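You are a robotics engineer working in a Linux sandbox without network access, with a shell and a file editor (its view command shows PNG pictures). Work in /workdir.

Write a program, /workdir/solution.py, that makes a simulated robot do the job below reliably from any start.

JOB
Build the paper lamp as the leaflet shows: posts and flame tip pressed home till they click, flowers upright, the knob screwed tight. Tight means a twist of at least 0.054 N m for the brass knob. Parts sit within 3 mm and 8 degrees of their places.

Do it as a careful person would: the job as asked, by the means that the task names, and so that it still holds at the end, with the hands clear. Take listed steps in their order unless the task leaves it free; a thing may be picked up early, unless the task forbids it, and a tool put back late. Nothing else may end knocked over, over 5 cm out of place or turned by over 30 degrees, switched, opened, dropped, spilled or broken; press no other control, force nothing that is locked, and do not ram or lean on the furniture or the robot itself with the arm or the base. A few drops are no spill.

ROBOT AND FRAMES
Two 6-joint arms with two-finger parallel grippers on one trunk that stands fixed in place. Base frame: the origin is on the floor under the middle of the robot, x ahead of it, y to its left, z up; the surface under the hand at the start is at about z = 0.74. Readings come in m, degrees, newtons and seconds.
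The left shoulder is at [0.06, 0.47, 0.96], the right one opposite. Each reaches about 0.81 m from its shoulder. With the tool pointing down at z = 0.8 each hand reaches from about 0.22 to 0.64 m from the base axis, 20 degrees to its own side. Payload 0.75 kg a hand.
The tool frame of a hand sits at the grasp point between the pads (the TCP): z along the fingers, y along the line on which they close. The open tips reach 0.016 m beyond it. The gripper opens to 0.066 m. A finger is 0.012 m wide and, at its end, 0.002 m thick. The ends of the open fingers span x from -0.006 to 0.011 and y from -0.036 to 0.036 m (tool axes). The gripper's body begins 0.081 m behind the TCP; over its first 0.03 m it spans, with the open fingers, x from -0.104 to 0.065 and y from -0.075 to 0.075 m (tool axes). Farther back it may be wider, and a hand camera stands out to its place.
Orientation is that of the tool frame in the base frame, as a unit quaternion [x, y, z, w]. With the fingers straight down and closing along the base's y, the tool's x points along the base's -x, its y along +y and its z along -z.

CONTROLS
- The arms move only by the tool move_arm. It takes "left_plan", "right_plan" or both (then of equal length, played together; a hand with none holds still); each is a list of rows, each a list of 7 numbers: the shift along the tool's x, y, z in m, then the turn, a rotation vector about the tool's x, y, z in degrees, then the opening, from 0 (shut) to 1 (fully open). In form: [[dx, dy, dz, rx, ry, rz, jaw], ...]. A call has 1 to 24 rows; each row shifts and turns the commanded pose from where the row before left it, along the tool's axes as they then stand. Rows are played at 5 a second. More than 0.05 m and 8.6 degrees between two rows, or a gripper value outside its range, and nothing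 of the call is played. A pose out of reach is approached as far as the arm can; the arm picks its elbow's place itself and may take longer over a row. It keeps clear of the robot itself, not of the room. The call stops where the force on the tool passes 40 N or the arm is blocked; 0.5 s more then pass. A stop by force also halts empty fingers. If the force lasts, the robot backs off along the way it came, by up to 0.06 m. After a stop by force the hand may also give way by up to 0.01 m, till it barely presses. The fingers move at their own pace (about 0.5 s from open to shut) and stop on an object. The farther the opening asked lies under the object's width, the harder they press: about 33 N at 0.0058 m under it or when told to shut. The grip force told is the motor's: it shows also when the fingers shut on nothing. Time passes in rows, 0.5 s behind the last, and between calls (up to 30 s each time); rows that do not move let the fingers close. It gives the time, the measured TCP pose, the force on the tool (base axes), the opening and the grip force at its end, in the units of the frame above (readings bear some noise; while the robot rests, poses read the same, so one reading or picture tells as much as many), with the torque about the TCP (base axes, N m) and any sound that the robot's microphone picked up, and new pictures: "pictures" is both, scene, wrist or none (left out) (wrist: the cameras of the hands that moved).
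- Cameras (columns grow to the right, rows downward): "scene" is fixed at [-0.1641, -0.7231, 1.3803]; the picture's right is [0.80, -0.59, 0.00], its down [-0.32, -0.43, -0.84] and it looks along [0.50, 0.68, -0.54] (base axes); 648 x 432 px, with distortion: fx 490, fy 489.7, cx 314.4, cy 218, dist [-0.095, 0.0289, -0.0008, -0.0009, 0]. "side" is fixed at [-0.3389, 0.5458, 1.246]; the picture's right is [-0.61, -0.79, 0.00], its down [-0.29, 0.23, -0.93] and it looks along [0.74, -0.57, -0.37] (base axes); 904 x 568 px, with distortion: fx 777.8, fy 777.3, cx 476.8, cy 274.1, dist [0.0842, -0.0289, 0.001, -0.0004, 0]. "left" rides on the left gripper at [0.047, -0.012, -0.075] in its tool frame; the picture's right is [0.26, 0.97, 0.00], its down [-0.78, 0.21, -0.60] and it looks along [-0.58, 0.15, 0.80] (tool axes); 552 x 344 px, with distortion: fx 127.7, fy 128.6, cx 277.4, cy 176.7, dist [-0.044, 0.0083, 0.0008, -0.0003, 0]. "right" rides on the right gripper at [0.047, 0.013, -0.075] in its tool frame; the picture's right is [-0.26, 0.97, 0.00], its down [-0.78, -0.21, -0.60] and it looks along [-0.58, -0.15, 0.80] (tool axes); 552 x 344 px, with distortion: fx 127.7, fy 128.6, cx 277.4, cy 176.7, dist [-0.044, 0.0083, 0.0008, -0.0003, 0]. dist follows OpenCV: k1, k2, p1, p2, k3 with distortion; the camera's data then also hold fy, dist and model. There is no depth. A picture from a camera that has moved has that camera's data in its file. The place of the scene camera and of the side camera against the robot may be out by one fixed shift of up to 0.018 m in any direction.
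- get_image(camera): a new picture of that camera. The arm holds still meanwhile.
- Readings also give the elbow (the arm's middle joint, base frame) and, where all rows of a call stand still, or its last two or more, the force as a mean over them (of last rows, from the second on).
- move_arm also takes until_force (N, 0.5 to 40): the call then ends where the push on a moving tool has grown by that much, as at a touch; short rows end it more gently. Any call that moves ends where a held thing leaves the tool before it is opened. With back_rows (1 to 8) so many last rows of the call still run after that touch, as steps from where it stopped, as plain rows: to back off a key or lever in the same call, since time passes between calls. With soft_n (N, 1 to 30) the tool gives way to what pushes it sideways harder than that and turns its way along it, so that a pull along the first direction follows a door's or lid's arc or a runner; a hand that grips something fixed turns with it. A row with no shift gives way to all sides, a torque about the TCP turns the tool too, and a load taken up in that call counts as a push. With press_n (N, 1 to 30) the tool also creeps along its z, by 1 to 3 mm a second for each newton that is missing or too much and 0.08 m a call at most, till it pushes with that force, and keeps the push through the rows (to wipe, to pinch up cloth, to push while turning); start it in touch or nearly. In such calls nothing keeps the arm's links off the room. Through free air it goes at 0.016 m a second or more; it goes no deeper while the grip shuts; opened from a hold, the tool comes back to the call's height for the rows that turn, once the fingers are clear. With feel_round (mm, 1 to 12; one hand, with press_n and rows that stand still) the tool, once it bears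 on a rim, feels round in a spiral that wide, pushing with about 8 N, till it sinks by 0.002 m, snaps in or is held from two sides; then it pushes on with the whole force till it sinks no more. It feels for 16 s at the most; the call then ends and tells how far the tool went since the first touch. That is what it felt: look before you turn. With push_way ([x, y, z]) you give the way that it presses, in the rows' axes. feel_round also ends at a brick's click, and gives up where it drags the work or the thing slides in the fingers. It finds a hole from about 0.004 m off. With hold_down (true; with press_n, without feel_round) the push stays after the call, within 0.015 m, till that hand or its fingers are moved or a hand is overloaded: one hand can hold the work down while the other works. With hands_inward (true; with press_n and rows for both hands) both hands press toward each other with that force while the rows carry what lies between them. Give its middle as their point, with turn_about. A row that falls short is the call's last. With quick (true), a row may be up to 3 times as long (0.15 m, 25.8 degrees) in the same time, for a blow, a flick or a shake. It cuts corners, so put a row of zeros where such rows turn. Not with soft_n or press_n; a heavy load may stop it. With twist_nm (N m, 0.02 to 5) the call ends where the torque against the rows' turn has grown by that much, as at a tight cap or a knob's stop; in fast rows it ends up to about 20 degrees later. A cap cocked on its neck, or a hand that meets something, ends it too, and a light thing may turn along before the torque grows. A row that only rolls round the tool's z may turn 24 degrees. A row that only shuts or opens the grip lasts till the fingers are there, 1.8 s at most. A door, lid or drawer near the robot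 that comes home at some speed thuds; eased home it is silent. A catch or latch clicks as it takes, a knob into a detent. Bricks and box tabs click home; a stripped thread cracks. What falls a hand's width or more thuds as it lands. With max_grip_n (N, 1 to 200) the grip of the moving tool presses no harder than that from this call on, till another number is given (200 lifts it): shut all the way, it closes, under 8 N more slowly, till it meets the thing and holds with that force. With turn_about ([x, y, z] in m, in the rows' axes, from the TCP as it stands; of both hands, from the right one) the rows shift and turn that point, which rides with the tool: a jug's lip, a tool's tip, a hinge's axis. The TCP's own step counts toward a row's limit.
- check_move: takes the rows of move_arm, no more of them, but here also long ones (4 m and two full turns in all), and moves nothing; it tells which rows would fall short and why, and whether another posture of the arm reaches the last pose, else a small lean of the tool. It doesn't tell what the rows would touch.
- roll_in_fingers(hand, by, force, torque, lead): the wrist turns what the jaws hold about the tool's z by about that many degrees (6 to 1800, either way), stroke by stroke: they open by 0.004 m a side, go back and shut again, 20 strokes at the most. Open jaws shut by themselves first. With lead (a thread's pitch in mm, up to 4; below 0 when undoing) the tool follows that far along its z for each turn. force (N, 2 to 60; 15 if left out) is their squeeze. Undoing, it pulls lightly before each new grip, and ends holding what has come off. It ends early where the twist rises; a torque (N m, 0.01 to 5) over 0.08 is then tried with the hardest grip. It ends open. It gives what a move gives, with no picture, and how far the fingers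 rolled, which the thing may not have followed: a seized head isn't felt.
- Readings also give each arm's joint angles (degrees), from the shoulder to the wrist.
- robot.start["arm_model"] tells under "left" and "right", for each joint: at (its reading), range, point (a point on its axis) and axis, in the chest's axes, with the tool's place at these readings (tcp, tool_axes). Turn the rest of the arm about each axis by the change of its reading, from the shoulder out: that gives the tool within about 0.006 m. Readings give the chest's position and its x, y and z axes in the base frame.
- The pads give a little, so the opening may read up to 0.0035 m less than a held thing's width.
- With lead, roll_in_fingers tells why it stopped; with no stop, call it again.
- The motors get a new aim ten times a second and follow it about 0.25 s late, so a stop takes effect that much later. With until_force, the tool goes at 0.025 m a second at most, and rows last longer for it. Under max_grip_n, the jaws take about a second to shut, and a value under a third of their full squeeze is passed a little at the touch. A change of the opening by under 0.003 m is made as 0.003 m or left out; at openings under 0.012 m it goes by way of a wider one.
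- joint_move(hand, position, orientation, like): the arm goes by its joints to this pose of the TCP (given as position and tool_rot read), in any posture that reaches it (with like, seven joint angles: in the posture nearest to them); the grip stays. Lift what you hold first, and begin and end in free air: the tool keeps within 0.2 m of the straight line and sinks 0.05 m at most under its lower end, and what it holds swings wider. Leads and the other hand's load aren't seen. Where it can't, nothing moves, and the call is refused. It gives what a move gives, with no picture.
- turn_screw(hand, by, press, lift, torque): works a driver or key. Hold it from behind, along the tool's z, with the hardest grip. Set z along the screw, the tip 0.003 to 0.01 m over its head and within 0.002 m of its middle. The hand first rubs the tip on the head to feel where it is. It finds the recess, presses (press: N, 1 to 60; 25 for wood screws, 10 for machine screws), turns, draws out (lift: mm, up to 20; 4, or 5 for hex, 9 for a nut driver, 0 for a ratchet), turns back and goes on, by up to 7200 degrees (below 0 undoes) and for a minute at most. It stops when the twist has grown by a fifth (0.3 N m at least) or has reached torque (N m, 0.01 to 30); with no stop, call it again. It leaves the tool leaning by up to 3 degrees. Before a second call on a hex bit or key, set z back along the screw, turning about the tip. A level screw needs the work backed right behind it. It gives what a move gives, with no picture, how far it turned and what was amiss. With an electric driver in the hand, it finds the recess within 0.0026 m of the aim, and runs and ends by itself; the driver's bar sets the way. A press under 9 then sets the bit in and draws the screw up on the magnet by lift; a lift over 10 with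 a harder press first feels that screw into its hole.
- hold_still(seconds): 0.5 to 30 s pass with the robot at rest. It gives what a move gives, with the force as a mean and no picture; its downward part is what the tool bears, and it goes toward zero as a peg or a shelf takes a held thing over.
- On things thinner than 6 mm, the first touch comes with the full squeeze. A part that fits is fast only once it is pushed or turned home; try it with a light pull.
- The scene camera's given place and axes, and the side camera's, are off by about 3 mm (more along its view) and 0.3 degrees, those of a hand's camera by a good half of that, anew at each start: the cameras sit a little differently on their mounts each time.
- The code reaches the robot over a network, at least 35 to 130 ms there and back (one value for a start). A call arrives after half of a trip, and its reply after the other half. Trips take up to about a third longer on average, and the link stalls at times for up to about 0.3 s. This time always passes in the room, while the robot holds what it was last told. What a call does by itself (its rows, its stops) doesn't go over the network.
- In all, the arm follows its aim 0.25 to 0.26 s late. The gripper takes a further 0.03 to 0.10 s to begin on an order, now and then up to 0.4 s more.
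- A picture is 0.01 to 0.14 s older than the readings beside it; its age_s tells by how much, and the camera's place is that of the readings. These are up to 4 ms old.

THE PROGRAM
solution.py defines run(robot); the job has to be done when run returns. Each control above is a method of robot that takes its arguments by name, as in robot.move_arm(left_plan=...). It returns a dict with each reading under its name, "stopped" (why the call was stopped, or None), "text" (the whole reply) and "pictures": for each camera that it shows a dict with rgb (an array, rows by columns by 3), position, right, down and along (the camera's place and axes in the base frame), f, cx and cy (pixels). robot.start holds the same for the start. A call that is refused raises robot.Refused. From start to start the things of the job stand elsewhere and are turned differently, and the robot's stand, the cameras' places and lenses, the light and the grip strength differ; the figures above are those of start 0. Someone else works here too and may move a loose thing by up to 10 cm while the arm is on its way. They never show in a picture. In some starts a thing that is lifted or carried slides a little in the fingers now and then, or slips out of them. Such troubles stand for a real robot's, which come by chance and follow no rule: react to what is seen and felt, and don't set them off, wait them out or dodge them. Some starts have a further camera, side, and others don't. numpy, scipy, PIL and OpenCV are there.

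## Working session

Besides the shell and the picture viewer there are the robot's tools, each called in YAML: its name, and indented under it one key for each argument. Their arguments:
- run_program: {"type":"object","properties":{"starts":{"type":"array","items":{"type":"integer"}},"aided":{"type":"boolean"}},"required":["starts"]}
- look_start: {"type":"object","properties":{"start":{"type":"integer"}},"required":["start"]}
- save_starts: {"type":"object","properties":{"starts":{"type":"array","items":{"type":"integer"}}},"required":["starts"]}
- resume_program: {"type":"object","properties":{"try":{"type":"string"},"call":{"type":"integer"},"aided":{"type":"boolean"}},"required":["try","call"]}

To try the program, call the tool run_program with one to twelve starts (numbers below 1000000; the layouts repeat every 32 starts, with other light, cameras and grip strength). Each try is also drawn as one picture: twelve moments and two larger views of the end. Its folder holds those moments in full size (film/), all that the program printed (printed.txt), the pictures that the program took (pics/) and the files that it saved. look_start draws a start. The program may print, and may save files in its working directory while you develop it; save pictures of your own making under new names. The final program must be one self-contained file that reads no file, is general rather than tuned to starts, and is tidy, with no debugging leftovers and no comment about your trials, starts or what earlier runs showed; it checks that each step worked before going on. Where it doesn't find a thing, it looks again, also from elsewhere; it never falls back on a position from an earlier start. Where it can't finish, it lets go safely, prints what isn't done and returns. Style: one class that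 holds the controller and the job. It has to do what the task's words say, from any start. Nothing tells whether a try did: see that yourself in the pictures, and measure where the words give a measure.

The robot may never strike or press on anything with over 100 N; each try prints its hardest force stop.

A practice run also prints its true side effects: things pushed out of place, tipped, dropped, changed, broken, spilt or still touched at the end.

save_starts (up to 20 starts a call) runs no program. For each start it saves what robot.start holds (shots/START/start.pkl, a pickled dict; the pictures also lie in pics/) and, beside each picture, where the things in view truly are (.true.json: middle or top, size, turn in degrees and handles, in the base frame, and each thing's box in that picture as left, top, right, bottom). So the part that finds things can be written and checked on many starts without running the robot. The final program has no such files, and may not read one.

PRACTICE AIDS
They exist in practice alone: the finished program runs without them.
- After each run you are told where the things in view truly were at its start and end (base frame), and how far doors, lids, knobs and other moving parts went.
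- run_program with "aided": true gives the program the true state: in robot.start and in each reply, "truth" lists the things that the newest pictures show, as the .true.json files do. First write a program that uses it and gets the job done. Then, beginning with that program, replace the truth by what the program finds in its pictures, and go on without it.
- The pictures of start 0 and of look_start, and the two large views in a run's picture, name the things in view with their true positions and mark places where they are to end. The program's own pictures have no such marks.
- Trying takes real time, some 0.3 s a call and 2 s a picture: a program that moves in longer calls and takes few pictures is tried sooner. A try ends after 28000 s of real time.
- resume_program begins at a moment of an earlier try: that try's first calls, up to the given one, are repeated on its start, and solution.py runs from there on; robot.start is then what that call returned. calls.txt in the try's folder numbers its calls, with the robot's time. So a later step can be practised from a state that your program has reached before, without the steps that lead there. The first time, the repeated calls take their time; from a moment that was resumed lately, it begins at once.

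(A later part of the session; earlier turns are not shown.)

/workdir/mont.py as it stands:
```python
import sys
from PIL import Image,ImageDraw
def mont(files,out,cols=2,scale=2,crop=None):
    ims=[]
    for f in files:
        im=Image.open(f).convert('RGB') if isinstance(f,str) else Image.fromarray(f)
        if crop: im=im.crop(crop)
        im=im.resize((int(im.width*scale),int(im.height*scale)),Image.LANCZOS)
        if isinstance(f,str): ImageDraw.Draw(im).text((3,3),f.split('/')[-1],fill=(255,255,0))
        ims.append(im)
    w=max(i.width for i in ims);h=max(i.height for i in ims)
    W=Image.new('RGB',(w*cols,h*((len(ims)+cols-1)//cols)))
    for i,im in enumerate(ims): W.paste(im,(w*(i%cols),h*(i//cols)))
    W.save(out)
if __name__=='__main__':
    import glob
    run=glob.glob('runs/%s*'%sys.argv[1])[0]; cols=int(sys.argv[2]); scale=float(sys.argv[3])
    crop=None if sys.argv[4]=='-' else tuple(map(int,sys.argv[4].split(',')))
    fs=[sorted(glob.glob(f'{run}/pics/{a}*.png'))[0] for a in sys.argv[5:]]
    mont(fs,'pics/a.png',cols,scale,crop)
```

run_program:
  starts: [1000,1001,1002,1003,1004,1005,1006,1007,1008,1009,1010]

```text
start 1000: the program ran to its end; ended at 1525 s after 1226 calls; force stops 0; side effects: none; picture: runs/048_start1000/film.png
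truly, at the start (base frame, m): battery candle middle [0.391, 0.033, 0.773], turned -105.0 degrees; paper pane middle [0.485, 0.035, 0.815], turned 0.0 degrees; paper pane middle [0.485, 0.083, 0.815], turned 0.0 degrees; paper pane middle [0.485, 0.131, 0.815], turned 0.0 degrees; paper pane middle [0.485, 0.179, 0.815], turned 0.0 degrees; lattice lid middle [0.378, -0.471, 0.758], turned 62.0 degrees; flame tip middle [0.323, -0.152, 0.757], turned 127.0 degrees; grooved post middle [0.345, -0.289, 0.766], turned -144.0 degrees; grooved post middle [0.393, -0.289, 0.766], turned -144.0 degrees; grooved post middle [0.441, -0.289, 0.766], turned -144.0 degrees; grooved post middle [0.489, -0.289, 0.766], turned -144.0 degrees; brass knob middle [0.302, 0.22, 0.751], turned -104.0 degrees; bunch of keys middle [0.356, 0.513, 0.743], turned -29.0 degrees; wind-up radio crank middle [0.5, 0.424, 0.839], turned to -0.0 degrees (shut 0.0, open 360.0); wind-up radio middle [0.5, 0.457, 0.782], turned -91.0 degrees; wind-up radio mode switch middle [0.465, 0.436, 0.771], slid to 0.0 (shut 0.0, open 0.016)
truly, at the end (base frame, m): battery candle middle [0.461, -0.096, 0.795], turned -117.0 degrees; paper pane middle [0.45, -0.048, 0.835], turned -168.0 degrees; paper pane middle [0.51, -0.086, 0.835], turned -78.0 degrees; paper pane middle [0.471, -0.146, 0.835], turned -168.0 degrees; paper pane middle [0.412, -0.107, 0.835], turned -78.0 degrees; lattice lid middle [0.46, -0.097, 0.912], turned -169.0 degrees; flame tip middle [0.461, -0.096, 0.83], turned 150.0 degrees; grooved post middle [0.422, -0.156, 0.834], turned 14.0 degrees; grooved post middle [0.499, -0.037, 0.834], turned 13.0 degrees; grooved post middle [0.401, -0.058, 0.834], turned 15.0 degrees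; grooved post middle [0.52, -0.135, 0.834], turned 105.0 degrees; brass knob middle [0.46, -0.097, 0.924], turned 149.0 degrees; wind-up radio crank middle [0.5, 0.424, 0.839], turned to -0.0 degrees (shut 0.0, open 360.0); bunch of keys middle [0.356, 0.513, 0.743], turned -29.0 degrees; wind-up radio mode switch middle [0.465, 0.436, 0.771], slid to 0.0 (shut 0.0, open 0.016); wind-up radio middle [0.5, 0.457, 0.782], turned -91.0 degrees
truly, parts that move: wind-up radio crank turns from 0 (shut) to 360 (open) degrees: -0 at the start, -0 to -0 on the way, -0 at the end; wind-up radio mode switch slides from 0 (shut) to 16 (open) mm: 0 at the start, 0 to 0 on the way, 0 at the end; calculator plus button slides from 0 (shut) to 2 (open) mm: -0 at the start, -0 to -0 on the way, -0 at the end; top desk drawer slides from 0 (shut) to 364 (open) mm: 0 at the start, 0 to 0 on the way, 0 at the end; cash box left dial turns from 0 (shut) to 324 (open) degrees: 0 at the start, 0 to 0 on the way, 0 at the end; calculator equals button slides from 0 (shut) to 2 (open) mm: -0 at the start, -0 to -0 on the way, -0 at the end; calculator zero button slides from 0 (shut) to 2 (open) mm: -0 at the start, -0 to -0 on the way, -0 at the end; calculator clear button slides from 0 (shut) to 2 (open) mm: -0 at the start, -0 to -0 on the way, -0 at the end
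Trouble: the flame does not find its peg.
The knob is tight, with about 0.21 N m.
The lamp is built.

start 1001: the program ran to its end; ended at 1310 s after 1057 calls; force stops 0; side effects: none; picture: runs/048_start1001/film.png
truly, at the start (base frame, m): battery candle middle [0.399, 0.042, 0.769], turned 95.0 degrees; paper pane middle [0.585, 0.185, 0.815], turned 0.0 degrees; paper pane middle [0.585, 0.233, 0.815], turned 0.0 degrees; paper pane middle [0.585, 0.281, 0.815], turned 0.0 degrees; paper pane middle [0.585, 0.329, 0.815], turned 0.0 degrees; lattice lid middle [0.48, -0.348, 0.758], turned -92.0 degrees; flame tip middle [0.586, 0.155, 0.757], turned -15.0 degrees; grooved post middle [0.445, -0.139, 0.766], turned -146.0 degrees; grooved post middle [0.493, -0.139, 0.766], turned -146.0 degrees; grooved post middle [0.541, -0.139, 0.766], turned -146.0 degrees; grooved post middle [0.589, -0.139, 0.766], turned -146.0 degrees; brass knob middle [0.403, 0.22, 0.751], turned -145.0 degrees; bunch of keys middle [0.473, 0.6, 0.743], turned -1.0 degrees; wind-up radio crank middle [0.592, 0.569, 0.839], turned to -0.0 degrees (shut 0.0, open 360.0)
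truly, at the end (base frame, m): battery candle middle [0.485, 0.026, 0.795], turned -177.0 degrees; paper pane middle [0.49, 0.076, 0.835], turned -5.0 degrees; paper pane middle [0.535, 0.021, 0.835], turned -95.0 degrees; paper pane middle [0.481, -0.025, 0.835], turned 175.0 degrees; paper pane middle [0.435, 0.03, 0.835], turned -95.0 degrees; lattice lid middle [0.485, 0.026, 0.912], turned 85.0 degrees; grooved post middle [0.431, -0.02, 0.834], turned -4.0 degrees; grooved post middle [0.539, 0.071, 0.834], turned 174.0 degrees; grooved post middle [0.531, -0.029, 0.834], turned 86.0 degrees; grooved post middle [0.44, 0.08, 0.834], turned 84.0 degrees; brass knob middle [0.485, 0.026, 0.924], turned 169.0 degrees; washers drawer middle [0.531, -0.654, 1.083], slid to 0.0 (shut 0.0, open 0.095); spares drawer middle [0.531, -0.654, 1.024], slid to 0.0 (shut 0.0, open 0.095); cells drawer middle [0.531, -0.654, 1.142], slid to -0.0 (shut 0.0, open 0.095); bunch of keys middle [0.473, 0.6, 0.743], turned -1.0 degrees; wind-up radio crank middle [0.592, 0.569, 0.839], turned to -0.0 degrees (shut 0.0, open 360.0)
truly, parts that move: wind-up radio crank turns from 0 (shut) to 360 (open) degrees: -0 at the start, -0 to -0 on the way, -0 at the end; spares drawer slides from 0 (shut) to 95 (open) mm: 0 at the start, 0 to 0 on the way, 0 at the end; cash box middle dial turns from 0 (shut) to 324 (open) degrees: 0 at the start, 0 to 0 on the way, 0 at the end; calculator plus button slides from 0 (shut) to 2 (open) mm: -0 at the start, -0 to -0 on the way, -0 at the end; washers drawer slides from 0 (shut) to 95 (open) mm: 0 at the start, 0 to 0 on the way, 0 at the end; cells drawer slides from 0 (shut) to 95 (open) mm: -0 at the start, -0 to -0 on the way, -0 at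 the end; calculator zero button slides from 0 (shut) to 2 (open) mm: -0 at the start, -0 to -0 on the way, -0 at the end; calculator equals button slides from 0 (shut) to 2 (open) mm: -0 at the start, -0 to -0 on the way, -0 at the end
The knob is tight, with about 0.10 N m.
The lamp is built.

start 1002: the program ran to its end; ended at 1434 s after 1187 calls; force stops 0; side effects: none; picture: runs/048_start1002/film.png
truly, at the start (base frame, m): battery candle middle [0.394, 0.108, 0.769], turned -147.0 degrees; paper pane middle [0.585, 0.035, 0.815], turned 0.0 degrees; paper pane middle [0.585, 0.083, 0.815], turned 0.0 degrees; paper pane middle [0.585, 0.131, 0.815], turned 0.0 degrees; paper pane middle [0.585, 0.179, 0.815], turned 0.0 degrees; lattice lid middle [0.571, -0.532, 0.758], turned -38.0 degrees; flame tip middle [0.494, 0.129, 0.757], turned 71.0 degrees; grooved post middle [0.445, -0.289, 0.766], turned -147.0 degrees; grooved post middle [0.493, -0.289, 0.766], turned -147.0 degrees; grooved post middle [0.541, -0.289, 0.766], turned -147.0 degrees; grooved post middle [0.589, -0.289, 0.766], turned -147.0 degrees; brass knob middle [0.453, 0.222, 0.759], turned -174.0 degrees; grey craft board middle [0.535, -0.1, 0.758], turned -90.0 degrees; lamp base middle [0.57, -0.1, 0.762], turned -90.0 degrees; calculator clear button middle [0.691, 0.091, 0.756], slid to -0.0 (shut 0.0, open 0.002); wind-up radio crank middle [0.608, 0.403, 0.839], turned to -0.0 degrees (shut 0.0, open 360.0)
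truly, at the end (base frame, m): battery candle middle [0.481, -0.136, 0.795], turned 174.0 degrees; paper pane middle [0.478, -0.086, 0.835], turned -176.0 degrees; paper pane middle [0.532, -0.132, 0.835], turned -87.0 degrees; paper pane middle [0.485, -0.186, 0.835], turned -177.0 degrees; paper pane middle [0.432, -0.139, 0.835], turned -87.0 degrees; lattice lid middle [0.481, -0.136, 0.912], turned -87.0 degrees; flame tip middle [0.481, -0.136, 0.83], turned -164.0 degrees; grooved post middle [0.435, -0.189, 0.834], turned 94.0 degrees; grooved post middle [0.528, -0.083, 0.834], turned 6.0 degrees; grooved post middle [0.535, -0.183, 0.834], turned 95.0 degrees; grooved post middle [0.428, -0.089, 0.834], turned 6.0 degrees; brass knob middle [0.481, -0.136, 0.924], turned -117.0 degrees; bunch of keys middle [0.494, 0.514, 0.743], turned 2.0 degrees; wind-up radio crank middle [0.608, 0.403, 0.839], turned to -0.0 degrees (shut 0.0, open 360.0); wind-up radio mode switch middle [0.572, 0.406, 0.771], slid to 0.0 (shut 0.0, open 0.016)
truly, parts that move: calculator clear button slides from 0 (shut) to 2 (open) mm: -0 at the start, -0 to -0 on the way, -0 at the end; wind-up radio crank turns from 0 (shut) to 360 (open) degrees: -0 at the start, -0 to -0 on the way, -0 at the end; right pencil drawer slides from 0 (shut) to 300 (open) mm: 0 at the start, 0 to 0 on the way, 0 at the end; spares drawer slides from 0 (shut) to 95 (open) mm: 0 at the start, 0 to 0 on the way, 0 at the end; calculator plus button slides from 0 (shut) to 2 (open) mm: -0 at the start, -0 to -0 on the way, -0 at the end; calculator zero button slides from 0 (shut) to 2 (open) mm: -0 at the start, -0 to -0 on the way, -0 at the end; wind-up radio mode switch slides from 0 (shut) to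 16 (open) mm: 0 at the start, 0 to 0 on the way, 0 at the end; calculator equals button slides from 0 (shut) to 2 (open) mm: -0 at the start, -0 to -0 on the way, -0 at the end
The knob is tight, with about 0.16 N m.
The lamp is built.

start 1003: the program ran to its end; ended at 1041 s after 728 calls; force stops 0; side effects: none; picture: runs/048_start1003/film.png
truly, at the start (base frame, m): battery candle middle [0.322, 0.071, 0.773], turned -134.0 degrees; paper pane middle [0.485, 0.085, 0.815], turned 0.0 degrees; paper pane middle [0.485, 0.133, 0.815], turned 0.0 degrees; paper pane middle [0.485, 0.181, 0.815], turned 0.0 degrees; paper pane middle [0.485, 0.229, 0.815], turned 0.0 degrees; lattice lid middle [0.421, -0.498, 0.757], turned -108.0 degrees; flame tip middle [0.354, -0.054, 0.757], turned -137.0 degrees; grooved post middle [0.345, -0.239, 0.766], turned -146.0 degrees; grooved post middle [0.393, -0.239, 0.766], turned -146.0 degrees; grooved post middle [0.441, -0.239, 0.766], turned -146.0 degrees; grooved post middle [0.489, -0.239, 0.766], turned -146.0 degrees; brass knob middle [0.478, 0.296, 0.759], turned -137.0 degrees; lamp base middle [0.47, -0.05, 0.762], turned -90.0 degrees; grey craft board middle [0.435, -0.05, 0.758], turned -90.0 degrees
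truly, at the end (base frame, m): battery candle middle [0.47, -0.05, 0.795], turned -154.0 degrees; paper pane middle [0.47, 0.0, 0.835], turned 0.0 degrees; paper pane middle [0.521, -0.05, 0.835], turned -90.0 degrees; paper pane middle [0.47, -0.101, 0.835], turned -180.0 degrees; paper pane middle [0.421, -0.05, 0.835], turned -90.0 degrees; lattice lid middle [0.47, -0.051, 0.912], turned -90.0 degrees; flame tip middle [0.47, -0.05, 0.83], turned -153.0 degrees; grooved post middle [0.421, -0.1, 0.834], turned 91.0 degrees; grooved post middle [0.52, 0.0, 0.834], turned 92.0 degrees; grooved post middle [0.521, -0.1, 0.834], turned 92.0 degrees; grooved post middle [0.42, 0.0, 0.834], turned 2.0 degrees; brass knob middle [0.522, 0.241, 0.787], turned 72.0 degrees; wind-up radio crank middle [0.494, 0.485, 0.839], turned to -0.0 degrees (shut 0.0, open 360.0); bunch of keys middle [0.394, 0.513, 0.743], turned 16.0 degrees; wind-up radio mode switch middle [0.462, 0.501, 0.771], slid to 0.0 (shut 0.0, open 0.016); washers drawer middle [0.431, -0.754, 1.083], slid to 0.0 (shut 0.0, open 0.095)
truly, parts that move: wind-up radio crank turns from 0 (shut) to 360 (open) degrees: -0 at the start, -0 to -0 on the way, -0 at the end; wind-up radio mode switch slides from 0 (shut) to 16 (open) mm: 0 at the start, 0 to 0 on the way, 0 at the end; calculator plus button slides from 0 (shut) to 2 (open) mm: -0 at the start, -0 to -0 on the way, -0 at the end; spares drawer slides from 0 (shut) to 95 (open) mm: 0 at the start, 0 to 0 on the way, 0 at the end; top desk drawer slides from 0 (shut) to 364 (open) mm: 0 at the start, 0 to 0 on the way, 0 at the end; calculator equals button slides from 0 (shut) to 2 (open) mm: -0 at the start, -0 to -0 on the way, -0 at the end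; washers drawer slides from 0 (shut) to 95 (open) mm: 0 at the start, 0 to 0 on the way, 0 at the end; calculator zero button slides from 0 (shut) to 2 (open) mm: -0 at the start, -0 to -0 on the way, -0 at the end
Trouble: the left arm stopped: stopped in row 8 (left hand): the held thing left the tool; the commanded pose is now the measured one.
Trouble: the knob is out of reach.
Trouble: the knob is out of reach.
Trouble: the knob is out of reach.
Trouble: the knob is out of reach.
Trouble: the knob is out of reach.
Not finished, because the knob is out of reach. Not done: knob, tightening the knob.

start 1004: the program ran to its end; ended at 1259 s after 1024 calls; force stops 0; side effects: none; picture: runs/048_start1004/film.png
truly, at the start (base frame, m): battery candle middle [0.351, 0.013, 0.77], turned 90.0 degrees; paper pane middle [0.535, 0.035, 0.815], turned 0.0 degrees; paper pane middle [0.535, 0.083, 0.815], turned 0.0 degrees; paper pane middle [0.535, 0.131, 0.815], turned 0.0 degrees; paper pane middle [0.535, 0.179, 0.815], turned 0.0 degrees; lattice lid middle [0.494, -0.534, 0.758], turned 132.0 degrees; flame tip middle [0.42, 0.168, 0.757], turned 61.0 degrees; grooved post middle [0.395, -0.289, 0.766], turned -148.0 degrees; grooved post middle [0.443, -0.289, 0.766], turned -148.0 degrees; grooved post middle [0.491, -0.289, 0.766], turned -148.0 degrees; grooved post middle [0.539, -0.289, 0.766], turned -148.0 degrees; brass knob middle [0.46, 0.22, 0.759], turned -131.0 degrees; lamp base middle [0.52, -0.1, 0.762], turned -90.0 degrees; grey craft board middle [0.485, -0.1, 0.758], turned -90.0 degrees; wind-up radio crank middle [0.542, 0.403, 0.839], turned to -0.0 degrees (shut 0.0, open 360.0); calculator clear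 button middle [0.641, 0.091, 0.756], slid to -0.0 (shut 0.0, open 0.002)
truly, at the end (base frame, m): battery candle middle [0.514, -0.098, 0.795], turned 28.0 degrees; paper pane middle [0.511, -0.049, 0.835], turned -177.0 degrees; paper pane middle [0.563, -0.096, 0.835], turned -87.0 degrees; paper pane middle [0.517, -0.148, 0.835], turned -177.0 degrees; paper pane middle [0.464, -0.102, 0.835], turned -87.0 degrees; lattice lid middle [0.514, -0.099, 0.912], turned 2.0 degrees; flame tip middle [0.514, -0.098, 0.83], turned 92.0 degrees; grooved post middle [0.467, -0.152, 0.834], turned 94.0 degrees; grooved post middle [0.561, -0.046, 0.834], turned 4.0 degrees; grooved post middle [0.461, -0.052, 0.834], turned 5.0 degrees; grooved post middle [0.567, -0.146, 0.834], turned 95.0 degrees; brass knob middle [0.514, -0.099, 0.924], turned 50.0 degrees; bunch of keys middle [0.427, 0.474, 0.743], turned 14.0 degrees; wind-up radio crank middle [0.542, 0.403, 0.839], turned to -0.0 degrees (shut 0.0, open 360.0); wind-up radio mode switch middle [0.511, 0.421, 0.771], slid to 0.0 (shut 0.0, open 0.016); wind-up radio middle [0.549, 0.435, 0.782], turned -102.0 degrees
truly, parts that move: wind-up radio crank turns from 0 (shut) to 360 (open) degrees: -0 at the start, -0 to -0 on the way, -0 at the end; calculator clear button slides from 0 (shut) to 2 (open) mm: -0 at the start, -0 to -0 on the way, -0 at the end; right pencil drawer slides from 0 (shut) to 300 (open) mm: 0 at the start, 0 to 0 on the way, 0 at the end; spares drawer slides from 0 (shut) to 95 (open) mm: 0 at the start, 0 to 0 on the way, 0 at the end; top desk drawer slides from 0 (shut) to 364 (open) mm: 0 at the start, 0 to 0 on the way, 0 at the end; calculator plus button slides from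 0 (shut) to 2 (open) mm: -0 at the start, -0 to -0 on the way, -0 at the end; wind-up radio mode switch slides from 0 (shut) to 16 (open) mm: 0 at the start, 0 to 0 on the way, 0 at the end; calculator zero button slides from 0 (shut) to 2 (open) mm: -0 at the start, -0 to -0 on the way, -0 at the end
The knob is tight, with about 0.20 N m.
The lamp is built.

start 1005: the program ran to its end; ended at 1208 s after 954 calls; force stops 0; side effects: none; picture: runs/048_start1005/film.png
truly, at the start (base frame, m): battery candle middle [0.401, -0.003, 0.773], turned -60.0 degrees; paper pane middle [0.535, 0.185, 0.815], turned 0.0 degrees; paper pane middle [0.535, 0.233, 0.815], turned 0.0 degrees; paper pane middle [0.535, 0.281, 0.815], turned 0.0 degrees; paper pane middle [0.535, 0.329, 0.815], turned 0.0 degrees; lattice lid middle [0.482, -0.368, 0.758], turned -64.0 degrees; flame tip middle [0.421, 0.085, 0.757], turned -50.0 degrees; grooved post middle [0.395, -0.139, 0.766], turned -145.0 degrees; grooved post middle [0.443, -0.139, 0.766], turned -145.0 degrees; grooved post middle [0.491, -0.139, 0.766], turned -145.0 degrees; grooved post middle [0.539, -0.139, 0.766], turned -145.0 degrees; brass knob middle [0.438, 0.406, 0.759], turned -46.0 degrees; lamp base middle [0.52, 0.05, 0.762], turned -90.0 degrees; grey craft board middle [0.485, 0.05, 0.758], turned -90.0 degrees; wind-up radio crank middle [0.554, 0.604, 0.839], turned to -0.0 degrees (shut 0.0, open 360.0); bunch of keys middle [0.436, 0.585, 0.743], turned 13.0 degrees
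truly, at the end (base frame, m): battery candle middle [0.438, 0.064, 0.795], turned -74.0 degrees; paper pane middle [0.433, 0.114, 0.835], turned 7.0 degrees; paper pane middle [0.488, 0.07, 0.835], turned -83.0 degrees; paper pane middle [0.444, 0.015, 0.835], turned 6.0 degrees; paper pane middle [0.389, 0.059, 0.835], turned -84.0 degrees; lattice lid middle [0.439, 0.064, 0.912], turned -84.0 degrees; flame tip middle [0.438, 0.064, 0.83], turned -162.0 degrees; grooved post middle [0.494, 0.02, 0.834], turned 96.0 degrees; grooved post middle [0.395, 0.009, 0.834], turned 9.0 degrees; grooved post middle [0.483, 0.119, 0.834], turned -175.0 degrees; grooved post middle [0.383, 0.108, 0.834], turned -175.0 degrees; brass knob middle [0.439, 0.064, 0.924], turned -121.0 degrees; washers drawer middle [0.481, -0.654, 1.083], slid to 0.0 (shut 0.0, open 0.095); spares drawer middle [0.481, -0.654, 1.024], slid to 0.0 (shut 0.0, open 0.095); cells drawer middle [0.481, -0.654, 1.142], slid to -0.0 (shut 0.0, open 0.095); folded glasses middle [0.449, -0.56, 0.761], turned 27.0 degrees
truly, parts that move: wind-up radio crank turns from 0 (shut) to 360 (open) degrees: -0 at the start, -0 to -0 on the way, -0 at the end; right pencil drawer slides from 0 (shut) to 300 (open) mm: 0 at the start, 0 to 0 on the way, 0 at the end; spares drawer slides from 0 (shut) to 95 (open) mm: 0 at the start, 0 to 0 on the way, 0 at the end; top desk drawer slides from 0 (shut) to 364 (open) mm: 0 at the start, 0 to 0 on the way, 0 at the end; washers drawer slides from 0 (shut) to 95 (open) mm: 0 at the start, 0 to 0 on the way, 0 at the end; cells drawer slides from 0 (shut) to 95 (open) mm: -0 at the start, -0 to -0 on the way, -0 at the end; calculator zero button slides from 0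 (shut) to 2 (open) mm: -0 at the start, -0 to -0 on the way, -0 at the end; calculator clear button slides from 0 (shut) to 2 (open) mm: -0 at the start, -0 to -0 on the way, -0 at the end
The knob is tight, with about 0.14 N m.
The lamp is built.

start 1006: the program ran to its end; ended at 1348 s after 1073 calls; force stops 0; side effects: none; picture: runs/048_start1006/film.png
truly, at the start (base frame, m): battery candle middle [0.31, 0.079, 0.773], turned 41.0 degrees; paper pane middle [0.435, 0.135, 0.815], turned 0.0 degrees; paper pane middle [0.435, 0.183, 0.815], turned 0.0 degrees; paper pane middle [0.435, 0.231, 0.815], turned 0.0 degrees; paper pane middle [0.435, 0.279, 0.815], turned 0.0 degrees; lattice lid middle [0.429, -0.436, 0.758], turned 9.0 degrees; flame tip middle [0.339, 0.252, 0.757], turned -89.0 degrees; grooved post middle [0.295, -0.189, 0.766], turned -149.0 degrees; grooved post middle [0.343, -0.189, 0.766], turned -149.0 degrees; grooved post middle [0.391, -0.189, 0.766], turned -149.0 degrees; grooved post middle [0.439, -0.189, 0.766], turned -149.0 degrees; brass knob middle [0.317, 0.0, 0.759], turned 122.0 degrees; lamp base middle [0.42, 0.0, 0.762], turned -90.0 degrees; grey craft board middle [0.385, 0.0, 0.758], turned -90.0 degrees; lamp leaflet middle [0.623, -0.247, 0.873], turned -90.0 degrees; calculator plus button middle [0.541, 0.11, 0.756], slid to -0.0 (shut 0.0, open 0.002)
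truly, at the end (base frame, m): battery candle middle [0.406, -0.002, 0.795], turned 103.0 degrees; paper pane middle [0.387, 0.044, 0.835], turned 22.0 degrees; paper pane middle [0.453, 0.017, 0.835], turned -68.0 degrees; paper pane middle [0.425, -0.049, 0.835], turned -158.0 degrees; paper pane middle [0.361, -0.021, 0.835], turned -68.0 degrees; lattice lid middle [0.406, -0.002, 0.912], turned 22.0 degrees; flame tip middle [0.406, -0.002, 0.83], turned -124.0 degrees; grooved post middle [0.379, -0.067, 0.834], turned 24.0 degrees; grooved post middle [0.434, 0.063, 0.834], turned 115.0 degrees; grooved post middle [0.472, -0.029, 0.834], turned 114.0 degrees; grooved post middle [0.341, 0.025, 0.834], turned 25.0 degrees; brass knob middle [0.406, -0.002, 0.924], turned 166.0 degrees; washers drawer middle [0.381, -0.704, 1.083], slid to 0.0 (shut 0.0, open 0.095); spares drawer middle [0.381, -0.704, 1.024], slid to 0.0 (shut 0.0, open 0.095); wind-up radio crank middle [0.44, 0.553, 0.839], turned to -0.0 degrees (shut 0.0, open 360.0); cells drawer middle [0.381, -0.704, 1.142], slid to -0.0 (shut 0.0, open 0.095)
truly, parts that move: calculator plus button slides from 0 (shut) to 2 (open) mm: -0 at the start, -0 to -0 on the way, -0 at the end; wind-up radio crank turns from 0 (shut) to 360 (open) degrees: -0 at the start, -0 to -0 on the way, -0 at the end; spares drawer slides from 0 (shut) to 95 (open) mm: 0 at the start, 0 to 0 on the way, 0 at the end; calculator equals button slides from 0 (shut) to 2 (open) mm: -0 at the start, -0 to -0 on the way, -0 at the end; washers drawer slides from 0 (shut) to 95 (open) mm: 0 at the start, 0 to 0 on the way, 0 at the end; calculator zero button slides from 0 (shut) to 2 (open) mm: -0 at the start, -0 to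 -0 on the way, -0 at the end; wind-up radio mode switch slides from 0 (shut) to 16 (open) mm: 0 at the start, 0 to 0 on the way, 0 at the end; calculator clear button slides from 0 (shut) to 2 (open) mm: -0 at the start, -0 to -0 on the way, -0 at the end
The knob is tight, with about 0.16 N m.
The lamp is built.

start 1007: the program ran to its end; ended at 1202 s after 973 calls; force stops 0; side effects: none; picture: runs/048_start1007/film.png
truly, at the start (base frame, m): battery candle middle [0.316, -0.136, 0.773], turned -136.0 degrees; paper pane middle [0.485, 0.035, 0.815], turned 0.0 degrees; paper pane middle [0.485, 0.083, 0.815], turned 0.0 degrees; paper pane middle [0.485, 0.131, 0.815], turned 0.0 degrees; paper pane middle [0.485, 0.179, 0.815], turned 0.0 degrees; lattice lid middle [0.474, -0.522, 0.758], turned 67.0 degrees; flame tip middle [0.325, -0.026, 0.757], turned -88.0 degrees; grooved post middle [0.345, -0.289, 0.766], turned -149.0 degrees; grooved post middle [0.393, -0.289, 0.766], turned -149.0 degrees; grooved post middle [0.441, -0.289, 0.766], turned -149.0 degrees; grooved post middle [0.489, -0.289, 0.766], turned -149.0 degrees; brass knob middle [0.406, 0.0, 0.759], turned 117.0 degrees; grey craft board middle [0.435, -0.1, 0.758], turned -90.0 degrees; lamp base middle [0.47, -0.1, 0.762], turned -90.0 degrees; lamp leaflet middle [0.679, -0.33, 0.873], turned -90.0 degrees; calculator equals button middle [0.591, 0.037, 0.756], slid to -0.0 (shut 0.0, open 0.002)
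truly, at the end (base frame, m): battery candle middle [0.464, -0.102, 0.795], turned -95.0 degrees; paper pane middle [0.462, -0.051, 0.835], turned -178.0 degrees; paper pane middle [0.514, -0.1, 0.835], turned -88.0 degrees; paper pane middle [0.465, -0.152, 0.835], turned -178.0 degrees; paper pane middle [0.414, -0.103, 0.835], turned -88.0 degrees; lattice lid middle [0.464, -0.102, 0.912], turned 1.0 degrees; flame tip middle [0.464, -0.102, 0.83], turned 178.0 degrees; grooved post middle [0.416, -0.153, 0.834], turned 92.0 degrees; grooved post middle [0.512, -0.05, 0.834], turned 92.0 degrees; grooved post middle [0.412, -0.053, 0.834], turned 5.0 degrees; grooved post middle [0.516, -0.15, 0.834], turned 94.0 degrees; brass knob middle [0.464, -0.102, 0.924], turned 119.0 degrees; wind-up radio crank middle [0.51, 0.445, 0.839], turned to -0.0 degrees (shut 0.0, open 360.0); wind-up radio mode switch middle [0.474, 0.447, 0.771], slid to 0.0 (shut 0.0, open 0.016); wind-up radio middle [0.503, 0.477, 0.782], turned -76.0 degrees; washers drawer middle [0.431, -0.804, 1.083], slid to 0.0 (shut 0.0, open 0.095)
truly, parts that move: calculator equals button slides from 0 (shut) to 2 (open) mm: -0 at the start, -0 to -0 on the way, -0 at the end; wind-up radio crank turns from 0 (shut) to 360 (open) degrees: -0 at the start, -0 to -0 on the way, -0 at the end; right pencil drawer slides from 0 (shut) to 300 (open) mm: 0 at the start, 0 to 0 on the way, 0 at the end; top desk drawer slides from 0 (shut) to 364 (open) mm: 0 at the start, 0 to 0 on the way, 0 at the end; calculator plus button slides from 0 (shut) to 2 (open) mm: -0 at the start, -0 to -0 on the way, -0 at the end; wind-up radio mode switch slides from 0 (shut) to 16 (open) mm: 0 at the start, 0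 to 0 on the way, 0 at the end; calculator zero button slides from 0 (shut) to 2 (open) mm: -0 at the start, -0 to -0 on the way, -0 at the end; left pencil drawer slides from 0 (shut) to 300 (open) mm: 0 at the start, 0 to 0 on the way, 0 at the end
The knob is tight, with about 0.18 N m.
The lamp is built.

start 1008: the program ran to its end; ended at 1184 s after 995 calls; force stops 0; side effects: none; picture: runs/048_start1008/film.png
truly, at the start (base frame, m): battery candle middle [0.251, -0.004, 0.769], turned 154.0 degrees; paper pane middle [0.435, 0.185, 0.815], turned 0.0 degrees; paper pane middle [0.435, 0.233, 0.815], turned 0.0 degrees; paper pane middle [0.435, 0.281, 0.815], turned 0.0 degrees; paper pane middle [0.435, 0.329, 0.815], turned 0.0 degrees; lattice lid middle [0.411, -0.391, 0.758], turned 172.0 degrees; flame tip middle [0.31, 0.274, 0.757], turned -34.0 degrees; grooved post middle [0.295, -0.139, 0.766], turned -147.0 degrees; grooved post middle [0.343, -0.139, 0.766], turned -147.0 degrees; grooved post middle [0.391, -0.139, 0.766], turned -147.0 degrees; grooved post middle [0.439, -0.139, 0.766], turned -147.0 degrees; brass knob middle [0.284, 0.128, 0.759], turned -105.0 degrees; lamp base middle [0.42, 0.05, 0.762], turned -90.0 degrees; grey craft board middle [0.385, 0.05, 0.758], turned -90.0 degrees; calculator clear button middle [0.541, 0.24, 0.756], slid to -0.0 (shut 0.0, open 0.002); calculator zero button middle [0.541, 0.213, 0.756], slid to -0.0 (shut 0.0, open 0.002)
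truly, at the end (base frame, m): battery candle middle [0.419, 0.053, 0.795], turned 76.0 degrees; paper pane middle [0.418, 0.103, 0.835], turned 1.0 degrees; paper pane middle [0.47, 0.054, 0.835], turned -89.0 degrees; paper pane middle [0.421, 0.003, 0.835], turned 1.0 degrees; paper pane middle [0.37, 0.052, 0.835], turned -89.0 degrees; lattice lid middle [0.419, 0.053, 0.912], turned 1.0 degrees; flame tip middle [0.419, 0.053, 0.83], turned -136.0 degrees; grooved post middle [0.468, 0.104, 0.834], turned 93.0 degrees; grooved post middle [0.471, 0.004, 0.834], turned 93.0 degrees; grooved post middle [0.371, 0.001, 0.834], turned 3.0 degrees; grooved post middle [0.368, 0.101, 0.834], turned 3.0 degrees; brass knob middle [0.419, 0.053, 0.924], turned -64.0 degrees; washers drawer middle [0.381, -0.654, 1.083], slid to 0.0 (shut 0.0, open 0.095); spares drawer middle [0.381, -0.654, 1.024], slid to 0.0 (shut 0.0, open 0.095); cells drawer middle [0.381, -0.654, 1.142], slid to -0.0 (shut 0.0, open 0.095); fuses drawer middle [0.51, -0.654, 1.083], slid to -0.0 (shut 0.0, open 0.095)
truly, parts that move: calculator clear button slides from 0 (shut) to 2 (open) mm: -0 at the start, -0 to -0 on the way, -0 at the end; calculator zero button slides from 0 (shut) to 2 (open) mm: -0 at the start, -0 to -0 on the way, -0 at the end; wind-up radio crank turns from 0 (shut) to 360 (open) degrees: -0 at the start, -0 to -0 on the way, -0 at the end; top desk drawer slides from 0 (shut) to 364 (open) mm: 0 at the start, 0 to 0 on the way, 0 at the end; calculator plus button slides from 0 (shut) to 2 (open) mm: -0 at the start, -0 to -0 on the way, -0 at the end; calculator equals button slides from 0 (shut) to 2 (open) mm: -0 at the start, -0 to -0 on the way, -0 at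 the end; washers drawer slides from 0 (shut) to 95 (open) mm: 0 at the start, 0 to 0 on the way, 0 at the end; spares drawer slides from 0 (shut) to 95 (open) mm: 0 at the start, 0 to 0 on the way, 0 at the end
Trouble: the right arm stopped: out of reach.
The knob is tight, with about 0.12 N m.
The lamp is built.

start 1009: the program ran to its end; ended at 1286 s after 1027 calls; force stops 0; side effects: none; picture: runs/048_start1009/film.png
truly, at the start (base frame, m): battery candle middle [0.348, -0.025, 0.769], turned -63.0 degrees; paper pane middle [0.535, 0.085, 0.815], turned 0.0 degrees; paper pane middle [0.535, 0.133, 0.815], turned 0.0 degrees; paper pane middle [0.535, 0.181, 0.815], turned 0.0 degrees; paper pane middle [0.535, 0.229, 0.815], turned 0.0 degrees; lattice lid middle [0.471, -0.461, 0.758], turned 133.0 degrees; flame tip middle [0.446, 0.305, 0.757], turned 132.0 degrees; grooved post middle [0.395, -0.239, 0.766], turned -145.0 degrees; grooved post middle [0.443, -0.239, 0.766], turned -145.0 degrees; grooved post middle [0.491, -0.239, 0.766], turned -145.0 degrees; grooved post middle [0.539, -0.239, 0.766], turned -145.0 degrees; brass knob middle [0.421, 0.047, 0.759], turned -150.0 degrees; grey craft board middle [0.485, -0.05, 0.758], turned -90.0 degrees; lamp base middle [0.52, -0.05, 0.762], turned -90.0 degrees; calculator clear button middle [0.641, 0.141, 0.756], slid to -0.0 (shut 0.0, open 0.002); calculator zero button middle [0.641, 0.114, 0.756], slid to -0.0 (shut 0.0, open 0.002)
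truly, at the end (base frame, m): battery candle middle [0.434, -0.016, 0.795], turned -145.0 degrees; paper pane middle [0.441, 0.034, 0.835], turned -8.0 degrees; paper pane middle [0.484, -0.023, 0.835], turned -98.0 degrees; paper pane middle [0.428, -0.066, 0.835], turned 172.0 degrees; paper pane middle [0.384, -0.01, 0.835], turned -98.0 degrees; lattice lid middle [0.434, -0.016, 0.912], turned 82.0 degrees; flame tip middle [0.434, -0.016, 0.83], turned -152.0 degrees; grooved post middle [0.378, -0.059, 0.834], turned -5.0 degrees; grooved post middle [0.49, 0.027, 0.834], turned 85.0 degrees; grooved post middle [0.477, -0.072, 0.834], turned 85.0 degrees; grooved post middle [0.391, 0.04, 0.834], turned -5.0 degrees; brass knob middle [0.434, -0.016, 0.924], turned 22.0 degrees; bunch of keys middle [0.43, 0.554, 0.743], turned 13.0 degrees; wind-up radio crank middle [0.559, 0.534, 0.839], turned to -0.0 degrees (shut 0.0, open 360.0); washers drawer middle [0.481, -0.754, 1.083], slid to 0.0 (shut 0.0, open 0.095); spares drawer middle [0.481, -0.754, 1.024], slid to 0.0 (shut 0.0, open 0.095)
truly, parts that move: calculator clear button slides from 0 (shut) to 2 (open) mm: -0 at the start, -0 to -0 on the way, -0 at the end; calculator zero button slides from 0 (shut) to 2 (open) mm: -0 at the start, -0 to -0 on the way, -0 at the end; wind-up radio crank turns from 0 (shut) to 360 (open) degrees: -0 at the start, -0 to -0 on the way, -0 at the end; right pencil drawer slides from 0 (shut) to 300 (open) mm: 0 at the start, 0 to 0 on the way, 0 at the end; spares drawer slides from 0 (shut) to 95 (open) mm: 0 at the start, 0 to 0 on the way, 0 at the end; calculator plus button slides from 0 (shut) to 2 (open) mm: -0 at the start, -0 to -0 on the way, -0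 at the end; washers drawer slides from 0 (shut) to 95 (open) mm: 0 at the start, 0 to 0 on the way, 0 at the end; calculator equals button slides from 0 (shut) to 2 (open) mm: -0 at the start, -0 to -0 on the way, -0 at the end
The knob is tight, with about 0.15 N m.
The lamp is built.

start 1010: the program ran to its end; ended at 1169 s after 948 calls; force stops 0; side effects: none; picture: runs/048_start1010/film.png
truly, at the start (base frame, m): battery candle middle [0.351, -0.006, 0.773], turned -14.0 degrees; paper pane middle [0.485, 0.085, 0.815], turned 0.0 degrees; paper pane middle [0.485, 0.133, 0.815], turned 0.0 degrees; paper pane middle [0.485, 0.181, 0.815], turned 0.0 degrees; paper pane middle [0.485, 0.229, 0.815], turned 0.0 degrees; lattice lid middle [0.478, -0.449, 0.758], turned -14.0 degrees; flame tip middle [0.297, -0.007, 0.748], turned -141.0 degrees; grooved post middle [0.345, -0.239, 0.766], turned -149.0 degrees; grooved post middle [0.393, -0.239, 0.766], turned -149.0 degrees; grooved post middle [0.441, -0.239, 0.766], turned -149.0 degrees; grooved post middle [0.489, -0.239, 0.766], turned -149.0 degrees; brass knob middle [0.395, 0.213, 0.759], turned -124.0 degrees; grey craft board middle [0.435, -0.05, 0.758], turned -90.0 degrees; lamp base middle [0.47, -0.05, 0.762], turned -90.0 degrees; calculator clear button middle [0.591, 0.141, 0.756], slid to -0.0 (shut 0.0, open 0.002); calculator zero button middle [0.591, 0.114, 0.756], slid to -0.0 (shut 0.0, open 0.002)
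truly, at the end (base frame, m): battery candle middle [0.47, -0.053, 0.795], turned -93.0 degrees; paper pane middle [0.467, -0.003, 0.835], turned 2.0 degrees; paper pane middle [0.52, -0.051, 0.835], turned -88.0 degrees; paper pane middle [0.471, -0.104, 0.835], turned -178.0 degrees; paper pane middle [0.419, -0.056, 0.835], turned -87.0 degrees; lattice lid middle [0.47, -0.053, 0.912], turned 2.0 degrees; flame tip middle [0.47, -0.053, 0.83], turned -42.0 degrees; grooved post middle [0.422, -0.105, 0.834], turned 94.0 degrees; grooved post middle [0.517, -0.001, 0.834], turned 94.0 degrees; grooved post middle [0.522, -0.101, 0.834], turned 94.0 degrees; grooved post middle [0.417, -0.005, 0.834], turned 5.0 degrees; brass knob middle [0.47, -0.053, 0.924], turned 138.0 degrees; bunch of keys middle [0.379, 0.511, 0.743], turned 3.0 degrees; wind-up radio mode switch middle [0.479, 0.492, 0.771], slid to 0.0 (shut 0.0, open 0.016); washers drawer middle [0.431, -0.754, 1.083], slid to 0.0 (shut 0.0, open 0.095); spares drawer middle [0.431, -0.754, 1.024], slid to 0.0 (shut 0.0, open 0.095)
truly, parts that move: calculator clear button slides from 0 (shut) to 2 (open) mm: -0 at the start, -0 to -0 on the way, -0 at the end; calculator zero button slides from 0 (shut) to 2 (open) mm: -0 at the start, -0 to -0 on the way, -0 at the end; wind-up radio mode switch slides from 0 (shut) to 16 (open) mm: 0 at the start, 0 to 0 on the way, 0 at the end; right pencil drawer slides from 0 (shut) to 300 (open) mm: 0 at the start, 0 to 0 on the way, 0 at the end; spares drawer slides from 0 (shut) to 95 (open) mm: 0 at the start, 0 to 0 on the way, 0 at the end; calculator plus button slides from 0 (shut) to 2 (open) mm: -0 at the start, -0 to -0 on the way, -0 at the end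; washers drawer slides from 0 (shut) to 95 (open) mm: 0 at the start, 0 to 0 on the way, 0 at the end; cells drawer slides from 0 (shut) to 95 (open) mm: -0 at the start, -0 to -0 on the way, -0 at the end
The knob is tight, with about 0.26 N m.
The lamp is built.
```

View /workdir/runs/048_start1003/film.png

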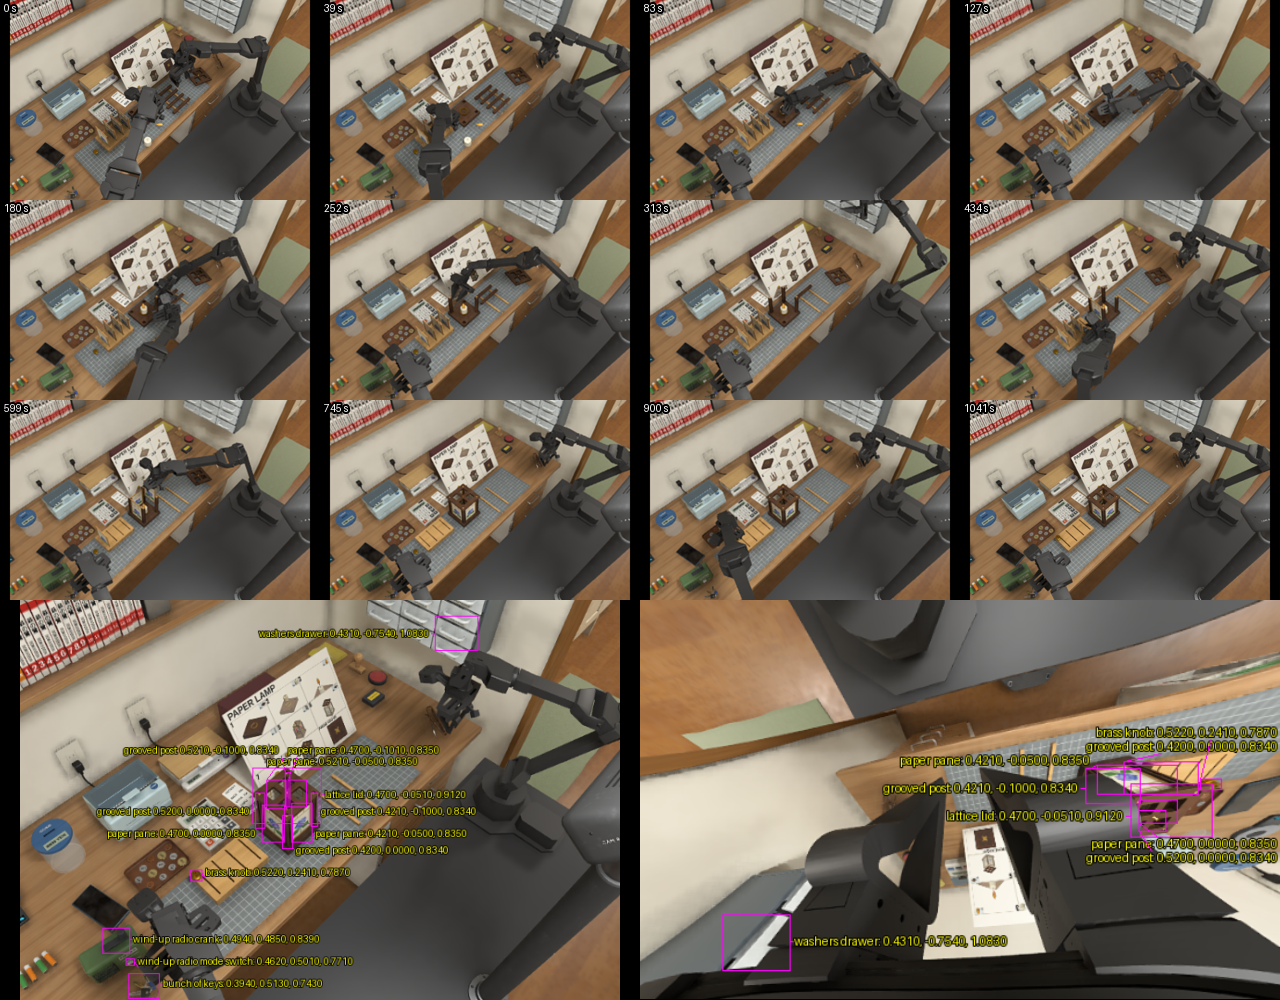

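```bash
cd /workdir && tail -70 runs/048_start1003/calls.txt | cut -c1-170; ls runs/048_start1003/pics | tail -50; cat dev/hooks.py dev/full.py; cat dev/dv.py
```

```text
659 811.5 s check_move
660 815.3 s move_arm
661 815.5 s check_move
662 818.2 s move_arm
663 818.3 s get_image
664 818.5 s check_move
665 820.3 s move_arm
666 820.4 s get_image
667 820.6 s check_move
668 822.4 s move_arm
669 822.4 s get_image
670 822.7 s check_move
671 824.8 s move_arm
672 824.9 s get_image
673 825.5 s check_move
674 829.4 s move_arm
675 829.5 s get_image
676 831.0 s check_move
677 834.4 s move_arm
678 834.6 s check_move
679 837.5 s move_arm
680 837.6 s get_image
681 837.8 s check_move
682 839.9 s move_arm
683 839.9 s get_image
684 840.1 s check_move
685 844.4 s move_arm
686 844.5 s get_image
687 844.7 s check_move
688 846.6 s move_arm
689 846.7 s get_image
690 847.0 s check_move
691 850.5 s move_arm
692 850.6 s get_image
693 852.1 s check_move
694 857.3 s move_arm
695 857.4 s get_image
696 857.6 s check_move
697 862.2 s move_arm
698 862.3 s get_image
699 864.2 s move_arm
700 864.3 s get_image
701 864.6 s check_move
702 869.1 s move_arm
703 869.2 s get_image
704 900.2 s move_arm
705 900.3 s get_image
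706 900.6 s check_move
707 903.1 s move_arm
708 903.2 s get_image
709 933.3 s check_move
710 935.5 s move_arm
711 935.6 s get_image
712 935.9 s check_move
713 938.0 s move_arm
714 938.1 s get_image
715 968.1 s check_move
716 970.3 s move_arm
717 970.4 s get_image
718 970.8 s check_move
719 973.0 s move_arm
720 973.1 s get_image
721 1003.1 s check_move
722 1005.3 s move_arm
723 1005.4 s get_image
724 1005.6 s check_move
725 1007.8 s move_arm
726 1007.9 s get_image
727 1037.9 s check_move
728 1040.9 s move_arm
703_left.json
703_left.png
706_left.json
706_left.png
709_left.json
709_left.png
714_right.json
714_right.png
717_right.json
717_right.png
720_right.json
720_right.png
723_right.json
723_right.png
727_right.json
727_right.png
732_left.json
732_left.png
735_left.json
735_left.png
738_left.json
738_left.png
741_left.json
741_left.png
744_left.json
744_left.png
747_left.json
747_left.png
750_left.json
750_left.png
752_left.json
752_left.png
755_left.json
755_left.png
758_left.json
758_left.png
761_left.json
761_left.png
764_left.json
764_left.png
767_left.json
767_left.png
771_left.json
771_left.png
774_left.json
774_left.png
777_left.json
777_left.png
780_left.json
780_left.png
import pickle,time,sys,traceback
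np.set_printoptions(precision=2,suppress=True,linewidth=200,floatmode='fixed',sign=' ')
def mmdeg(t): return np.r_[t[:3]*1000,deg(t[3:])]
_LOG=open('log.txt','w'); VIEWS=[]; J=[None]
def say(*a):
    print('[%6.1f #%d]'%(J[0].reply.get('time_s',0) if J[0] else 0,CALLS[0]),*a,file=_LOG,flush=True)
CALLS=[0]
def note(*a): say('  ',*[round(float(x),4 if abs(x)<0.1 else 2) if isinstance(x,(float,np.floating)) else x for x in a])
class Spy:
    def __init__(s,r): s.r=r; s.start=r.start; s.Refused=r.Refused; s.truth=r.start.get('truth')
    def __getattr__(s,n):
        f=getattr(s.r,n)
        def g(**k):
            CALLS[0]+=1; out=f(**k)
            if out.get('truth'): s.truth=out['truth']
            known=('time_s','left_','right_','chest','left joints allow','right joints allow','stops so far')
            extra=[l for l in out['text'].split('\n') if not l.startswith(known)] if n!='get_image' else []
            if n=='check_move':
                if 'fall short' in out['text']: say('   !! check',out['text'][:160])
                return out
            if out.get('stopped') or extra: say('   !!',n,out.get('stopped'),extra)
            return out
        return g
def pack(v): return dict(rgb=v.rgb.astype(np.uint8),pose=v.pose,focal=v.focal,centre=v.centre,lens=v.lens,free=np.packbits(v.free>0.99),grey=v.grey,opening=v.opening,sure=v.sure,
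    blockers=[(b.name,b.pose,b.grow) for b in v.blockers])
_look=LampBuilder.look
def look(s,arm):
    cam=s.camera_at(arm,arm.q); v=_look(s,arm); v.n=len(VIEWS)
    VIEWS.append(dict(pack(v),side=arm.side,eye=arm.eye,call=CALLS[0],truth=s.robot.truth,held=arm.held and arm.held.name,grip=arm.grip,tool=s.tool(arm),lamp=[t.name for t in s.lamp]))
    say('   look',v.n,arm.side,'sure' if v.sure else 'UNSURE',mmdeg(twist_between(cam,v.pose))); return v
LampBuilder.look=look
MOVES=[]; _send=LampBuilder.send; _follow=LampBuilder.follow; _CUR=[None]
def send(s,arm,aims,opening=None,**o):
    r=dict(side=arm.side,aim0=arm.aim.copy(),aims=np.array(aims),q0=arm.q.copy(),held=arm.held and arm.held.name,follow=_CUR[0]); _CUR[0]=None
    try: _send(s,arm,aims,opening,**o)
    finally: MOVES.append(dict(r,q=arm.q.copy(),call=CALLS[0],force=s.reply[arm.side+'_contact_force'],stopped=s.reply.get('stopped')))
def follow(s,arm,path,opening=None,push=None,free=True,**o):
    _CUR[0]=dict(path=np.array(path),push=push,free=free); _follow(s,arm,path,opening,push,free,**o)
LampBuilder.send=send; LampBuilder.follow=follow
def checkpoint(j,kind): save(j,'%02d'%len(j.lamp))
def F(j,arm): return j.reply[arm.side+'_contact_force']
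def guarded(fn):
    def run(robot):
        if globals().get('RESUME'):
            j=J[0]=object.__new__(LampBuilder); d,CALLS[0]=pickle.load(open('/workdir/runs/'+RESUME,'rb')); vars(j).update(d); j.robot=Spy(robot)
            for a in j.arms: a.lessons=getattr(a,"lessons",20)
            for t in j.things: t.clicked=getattr(t,'clicked',False)
            for t in [*j.things,j.board]: t.shape=globals()[kind_of(t).upper()]
        else: j=J[0]=LampBuilder(Spy(robot))
        try: fn(j)
        except Exception: say(traceback.format_exc()); print(traceback.format_exc()[-100:])
        pickle.dump(VIEWS,open('views.pkl','wb')); pickle.dump(MOVES,open('moves.pkl','wb'))
    return run
def save(j,tag):
    r=j.robot; j.robot=None; rp=j.reply; j.reply={k:v for k,v in rp.items() if k!='pictures'}
    masks=[a.masks for a in j.arms]
    for a in j.arms: a.masks={}
    pickle.dump((vars(j),CALLS[0]),open(f'state_{tag}.pkl','wb')); j.robot=r; j.reply=rp
    for a,m in zip(j.arms,masks): a.masks=m
    say('SAVED',tag,CALLS[0])
def truth(j,name): return [t for t in j.robot.truth if t['name']==name]
LampBuilder.named=lambda s,k:[t for t in s.things if kind_of(t)==k]
@guarded
def run(j):
    try:
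        if not globals().get('RESUME'): j.build()
        else:
            steps=[(k,s) for k,ss in SEATS.items() for s in ss]
            for n in range(len(j.lamp)-1,len(steps)):
                k,s=steps[n]
                if n==2: j.persist(j.prepare_site)
                j.persist(j.install,j.next_part(k,s),s); checkpoint(j,k)
        say('ALL DONE')
    except Stuck as e: say('GAVE UP',e,traceback.format_exc()[-600:]); print('GAVE UP',e)
    j.finish()
import pickle,numpy as np,sys,glob,json,time
sys.path.insert(0,'/workdir/dev');sys.path.insert(0,'/workdir')
from core import *
import core
from mont import mont
np.set_printoptions(precision=2,suppress=True,linewidth=200,floatmode='fixed',sign=' ')
def mmdeg(t): return np.r_[t[:3]*1000,deg(t[3:])]
def shape_of(n):
    n=n.rstrip('0123456789 ').split()[-1].upper()
    return getattr(core,n,None)
def load(run):
    out=[]
    for i,d in enumerate(pickle.load(open((glob.glob(f'/workdir/runs/{run}')+glob.glob(f'/workdir/runs/{run}*'))[0]+'/views.pkl','rb'))):
        v=Record(**d); v.rgb=d['rgb'].astype(np.float32); v.soft=cv2.GaussianBlur(v.rgb,(0,0),0.6)+14; v.size=np.array(v.rgb.shape[1::-1])
        v.free=np.unpackbits(d['free']).reshape(v.rgb.shape[:2]).astype(np.float32); v.n=i
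        v.blockers=[make_thing(n,hand_shape(0.066) if n=='hand' else shape_of(n),p,g) for n,p,g in d['blockers']]
        v.tag=d.get('tag'); out.append(v)
    return out
def draw(v,groups=(),centre=None,half=(70,50),scale=4,mask=False,gamma=0.7):
    """crop around 3D centre, overlay edges"""
    c=v.size/2 if centre is None else project(v,np.array(centre,float)); 
    if centre is None: half=(v.size[0]//2,v.size[1]//2)
    o=np.round(c-half).astype(int)
    M=np.array([[scale,0,(0.5-o[0])*scale-.5],[0,scale,(0.5-o[1])*scale-.5]],float)
    src=255*(v.rgb/255)**gamma
    if mask: src=src*(0.6+0.4*v.free[...,None])+(1-v.free[...,None])*[0,0,60]
    im=cv2.warpAffine(src,M,(int(2*half[0]*scale),int(2*half[1]*scale)),flags=cv2.INTER_CUBIC).clip(0,255).astype(np.uint8)
    for g,col in zip(groups,[(255,0,0),(0,255,0),(0,255,255),(255,0,255)]*5):
        P=visible_edges(v,g)[0] if isinstance(g,list) else g
        for p in project(v,P)@M[:,:2].T+M[:,2]: cv2.circle(im,tuple(np.round(p).astype(int)),1 if scale>=4 else 0,col,-1)
    cv2.putText(im,str(v.n),(3,14),0,0.5,(255,255,0))
    return im
```

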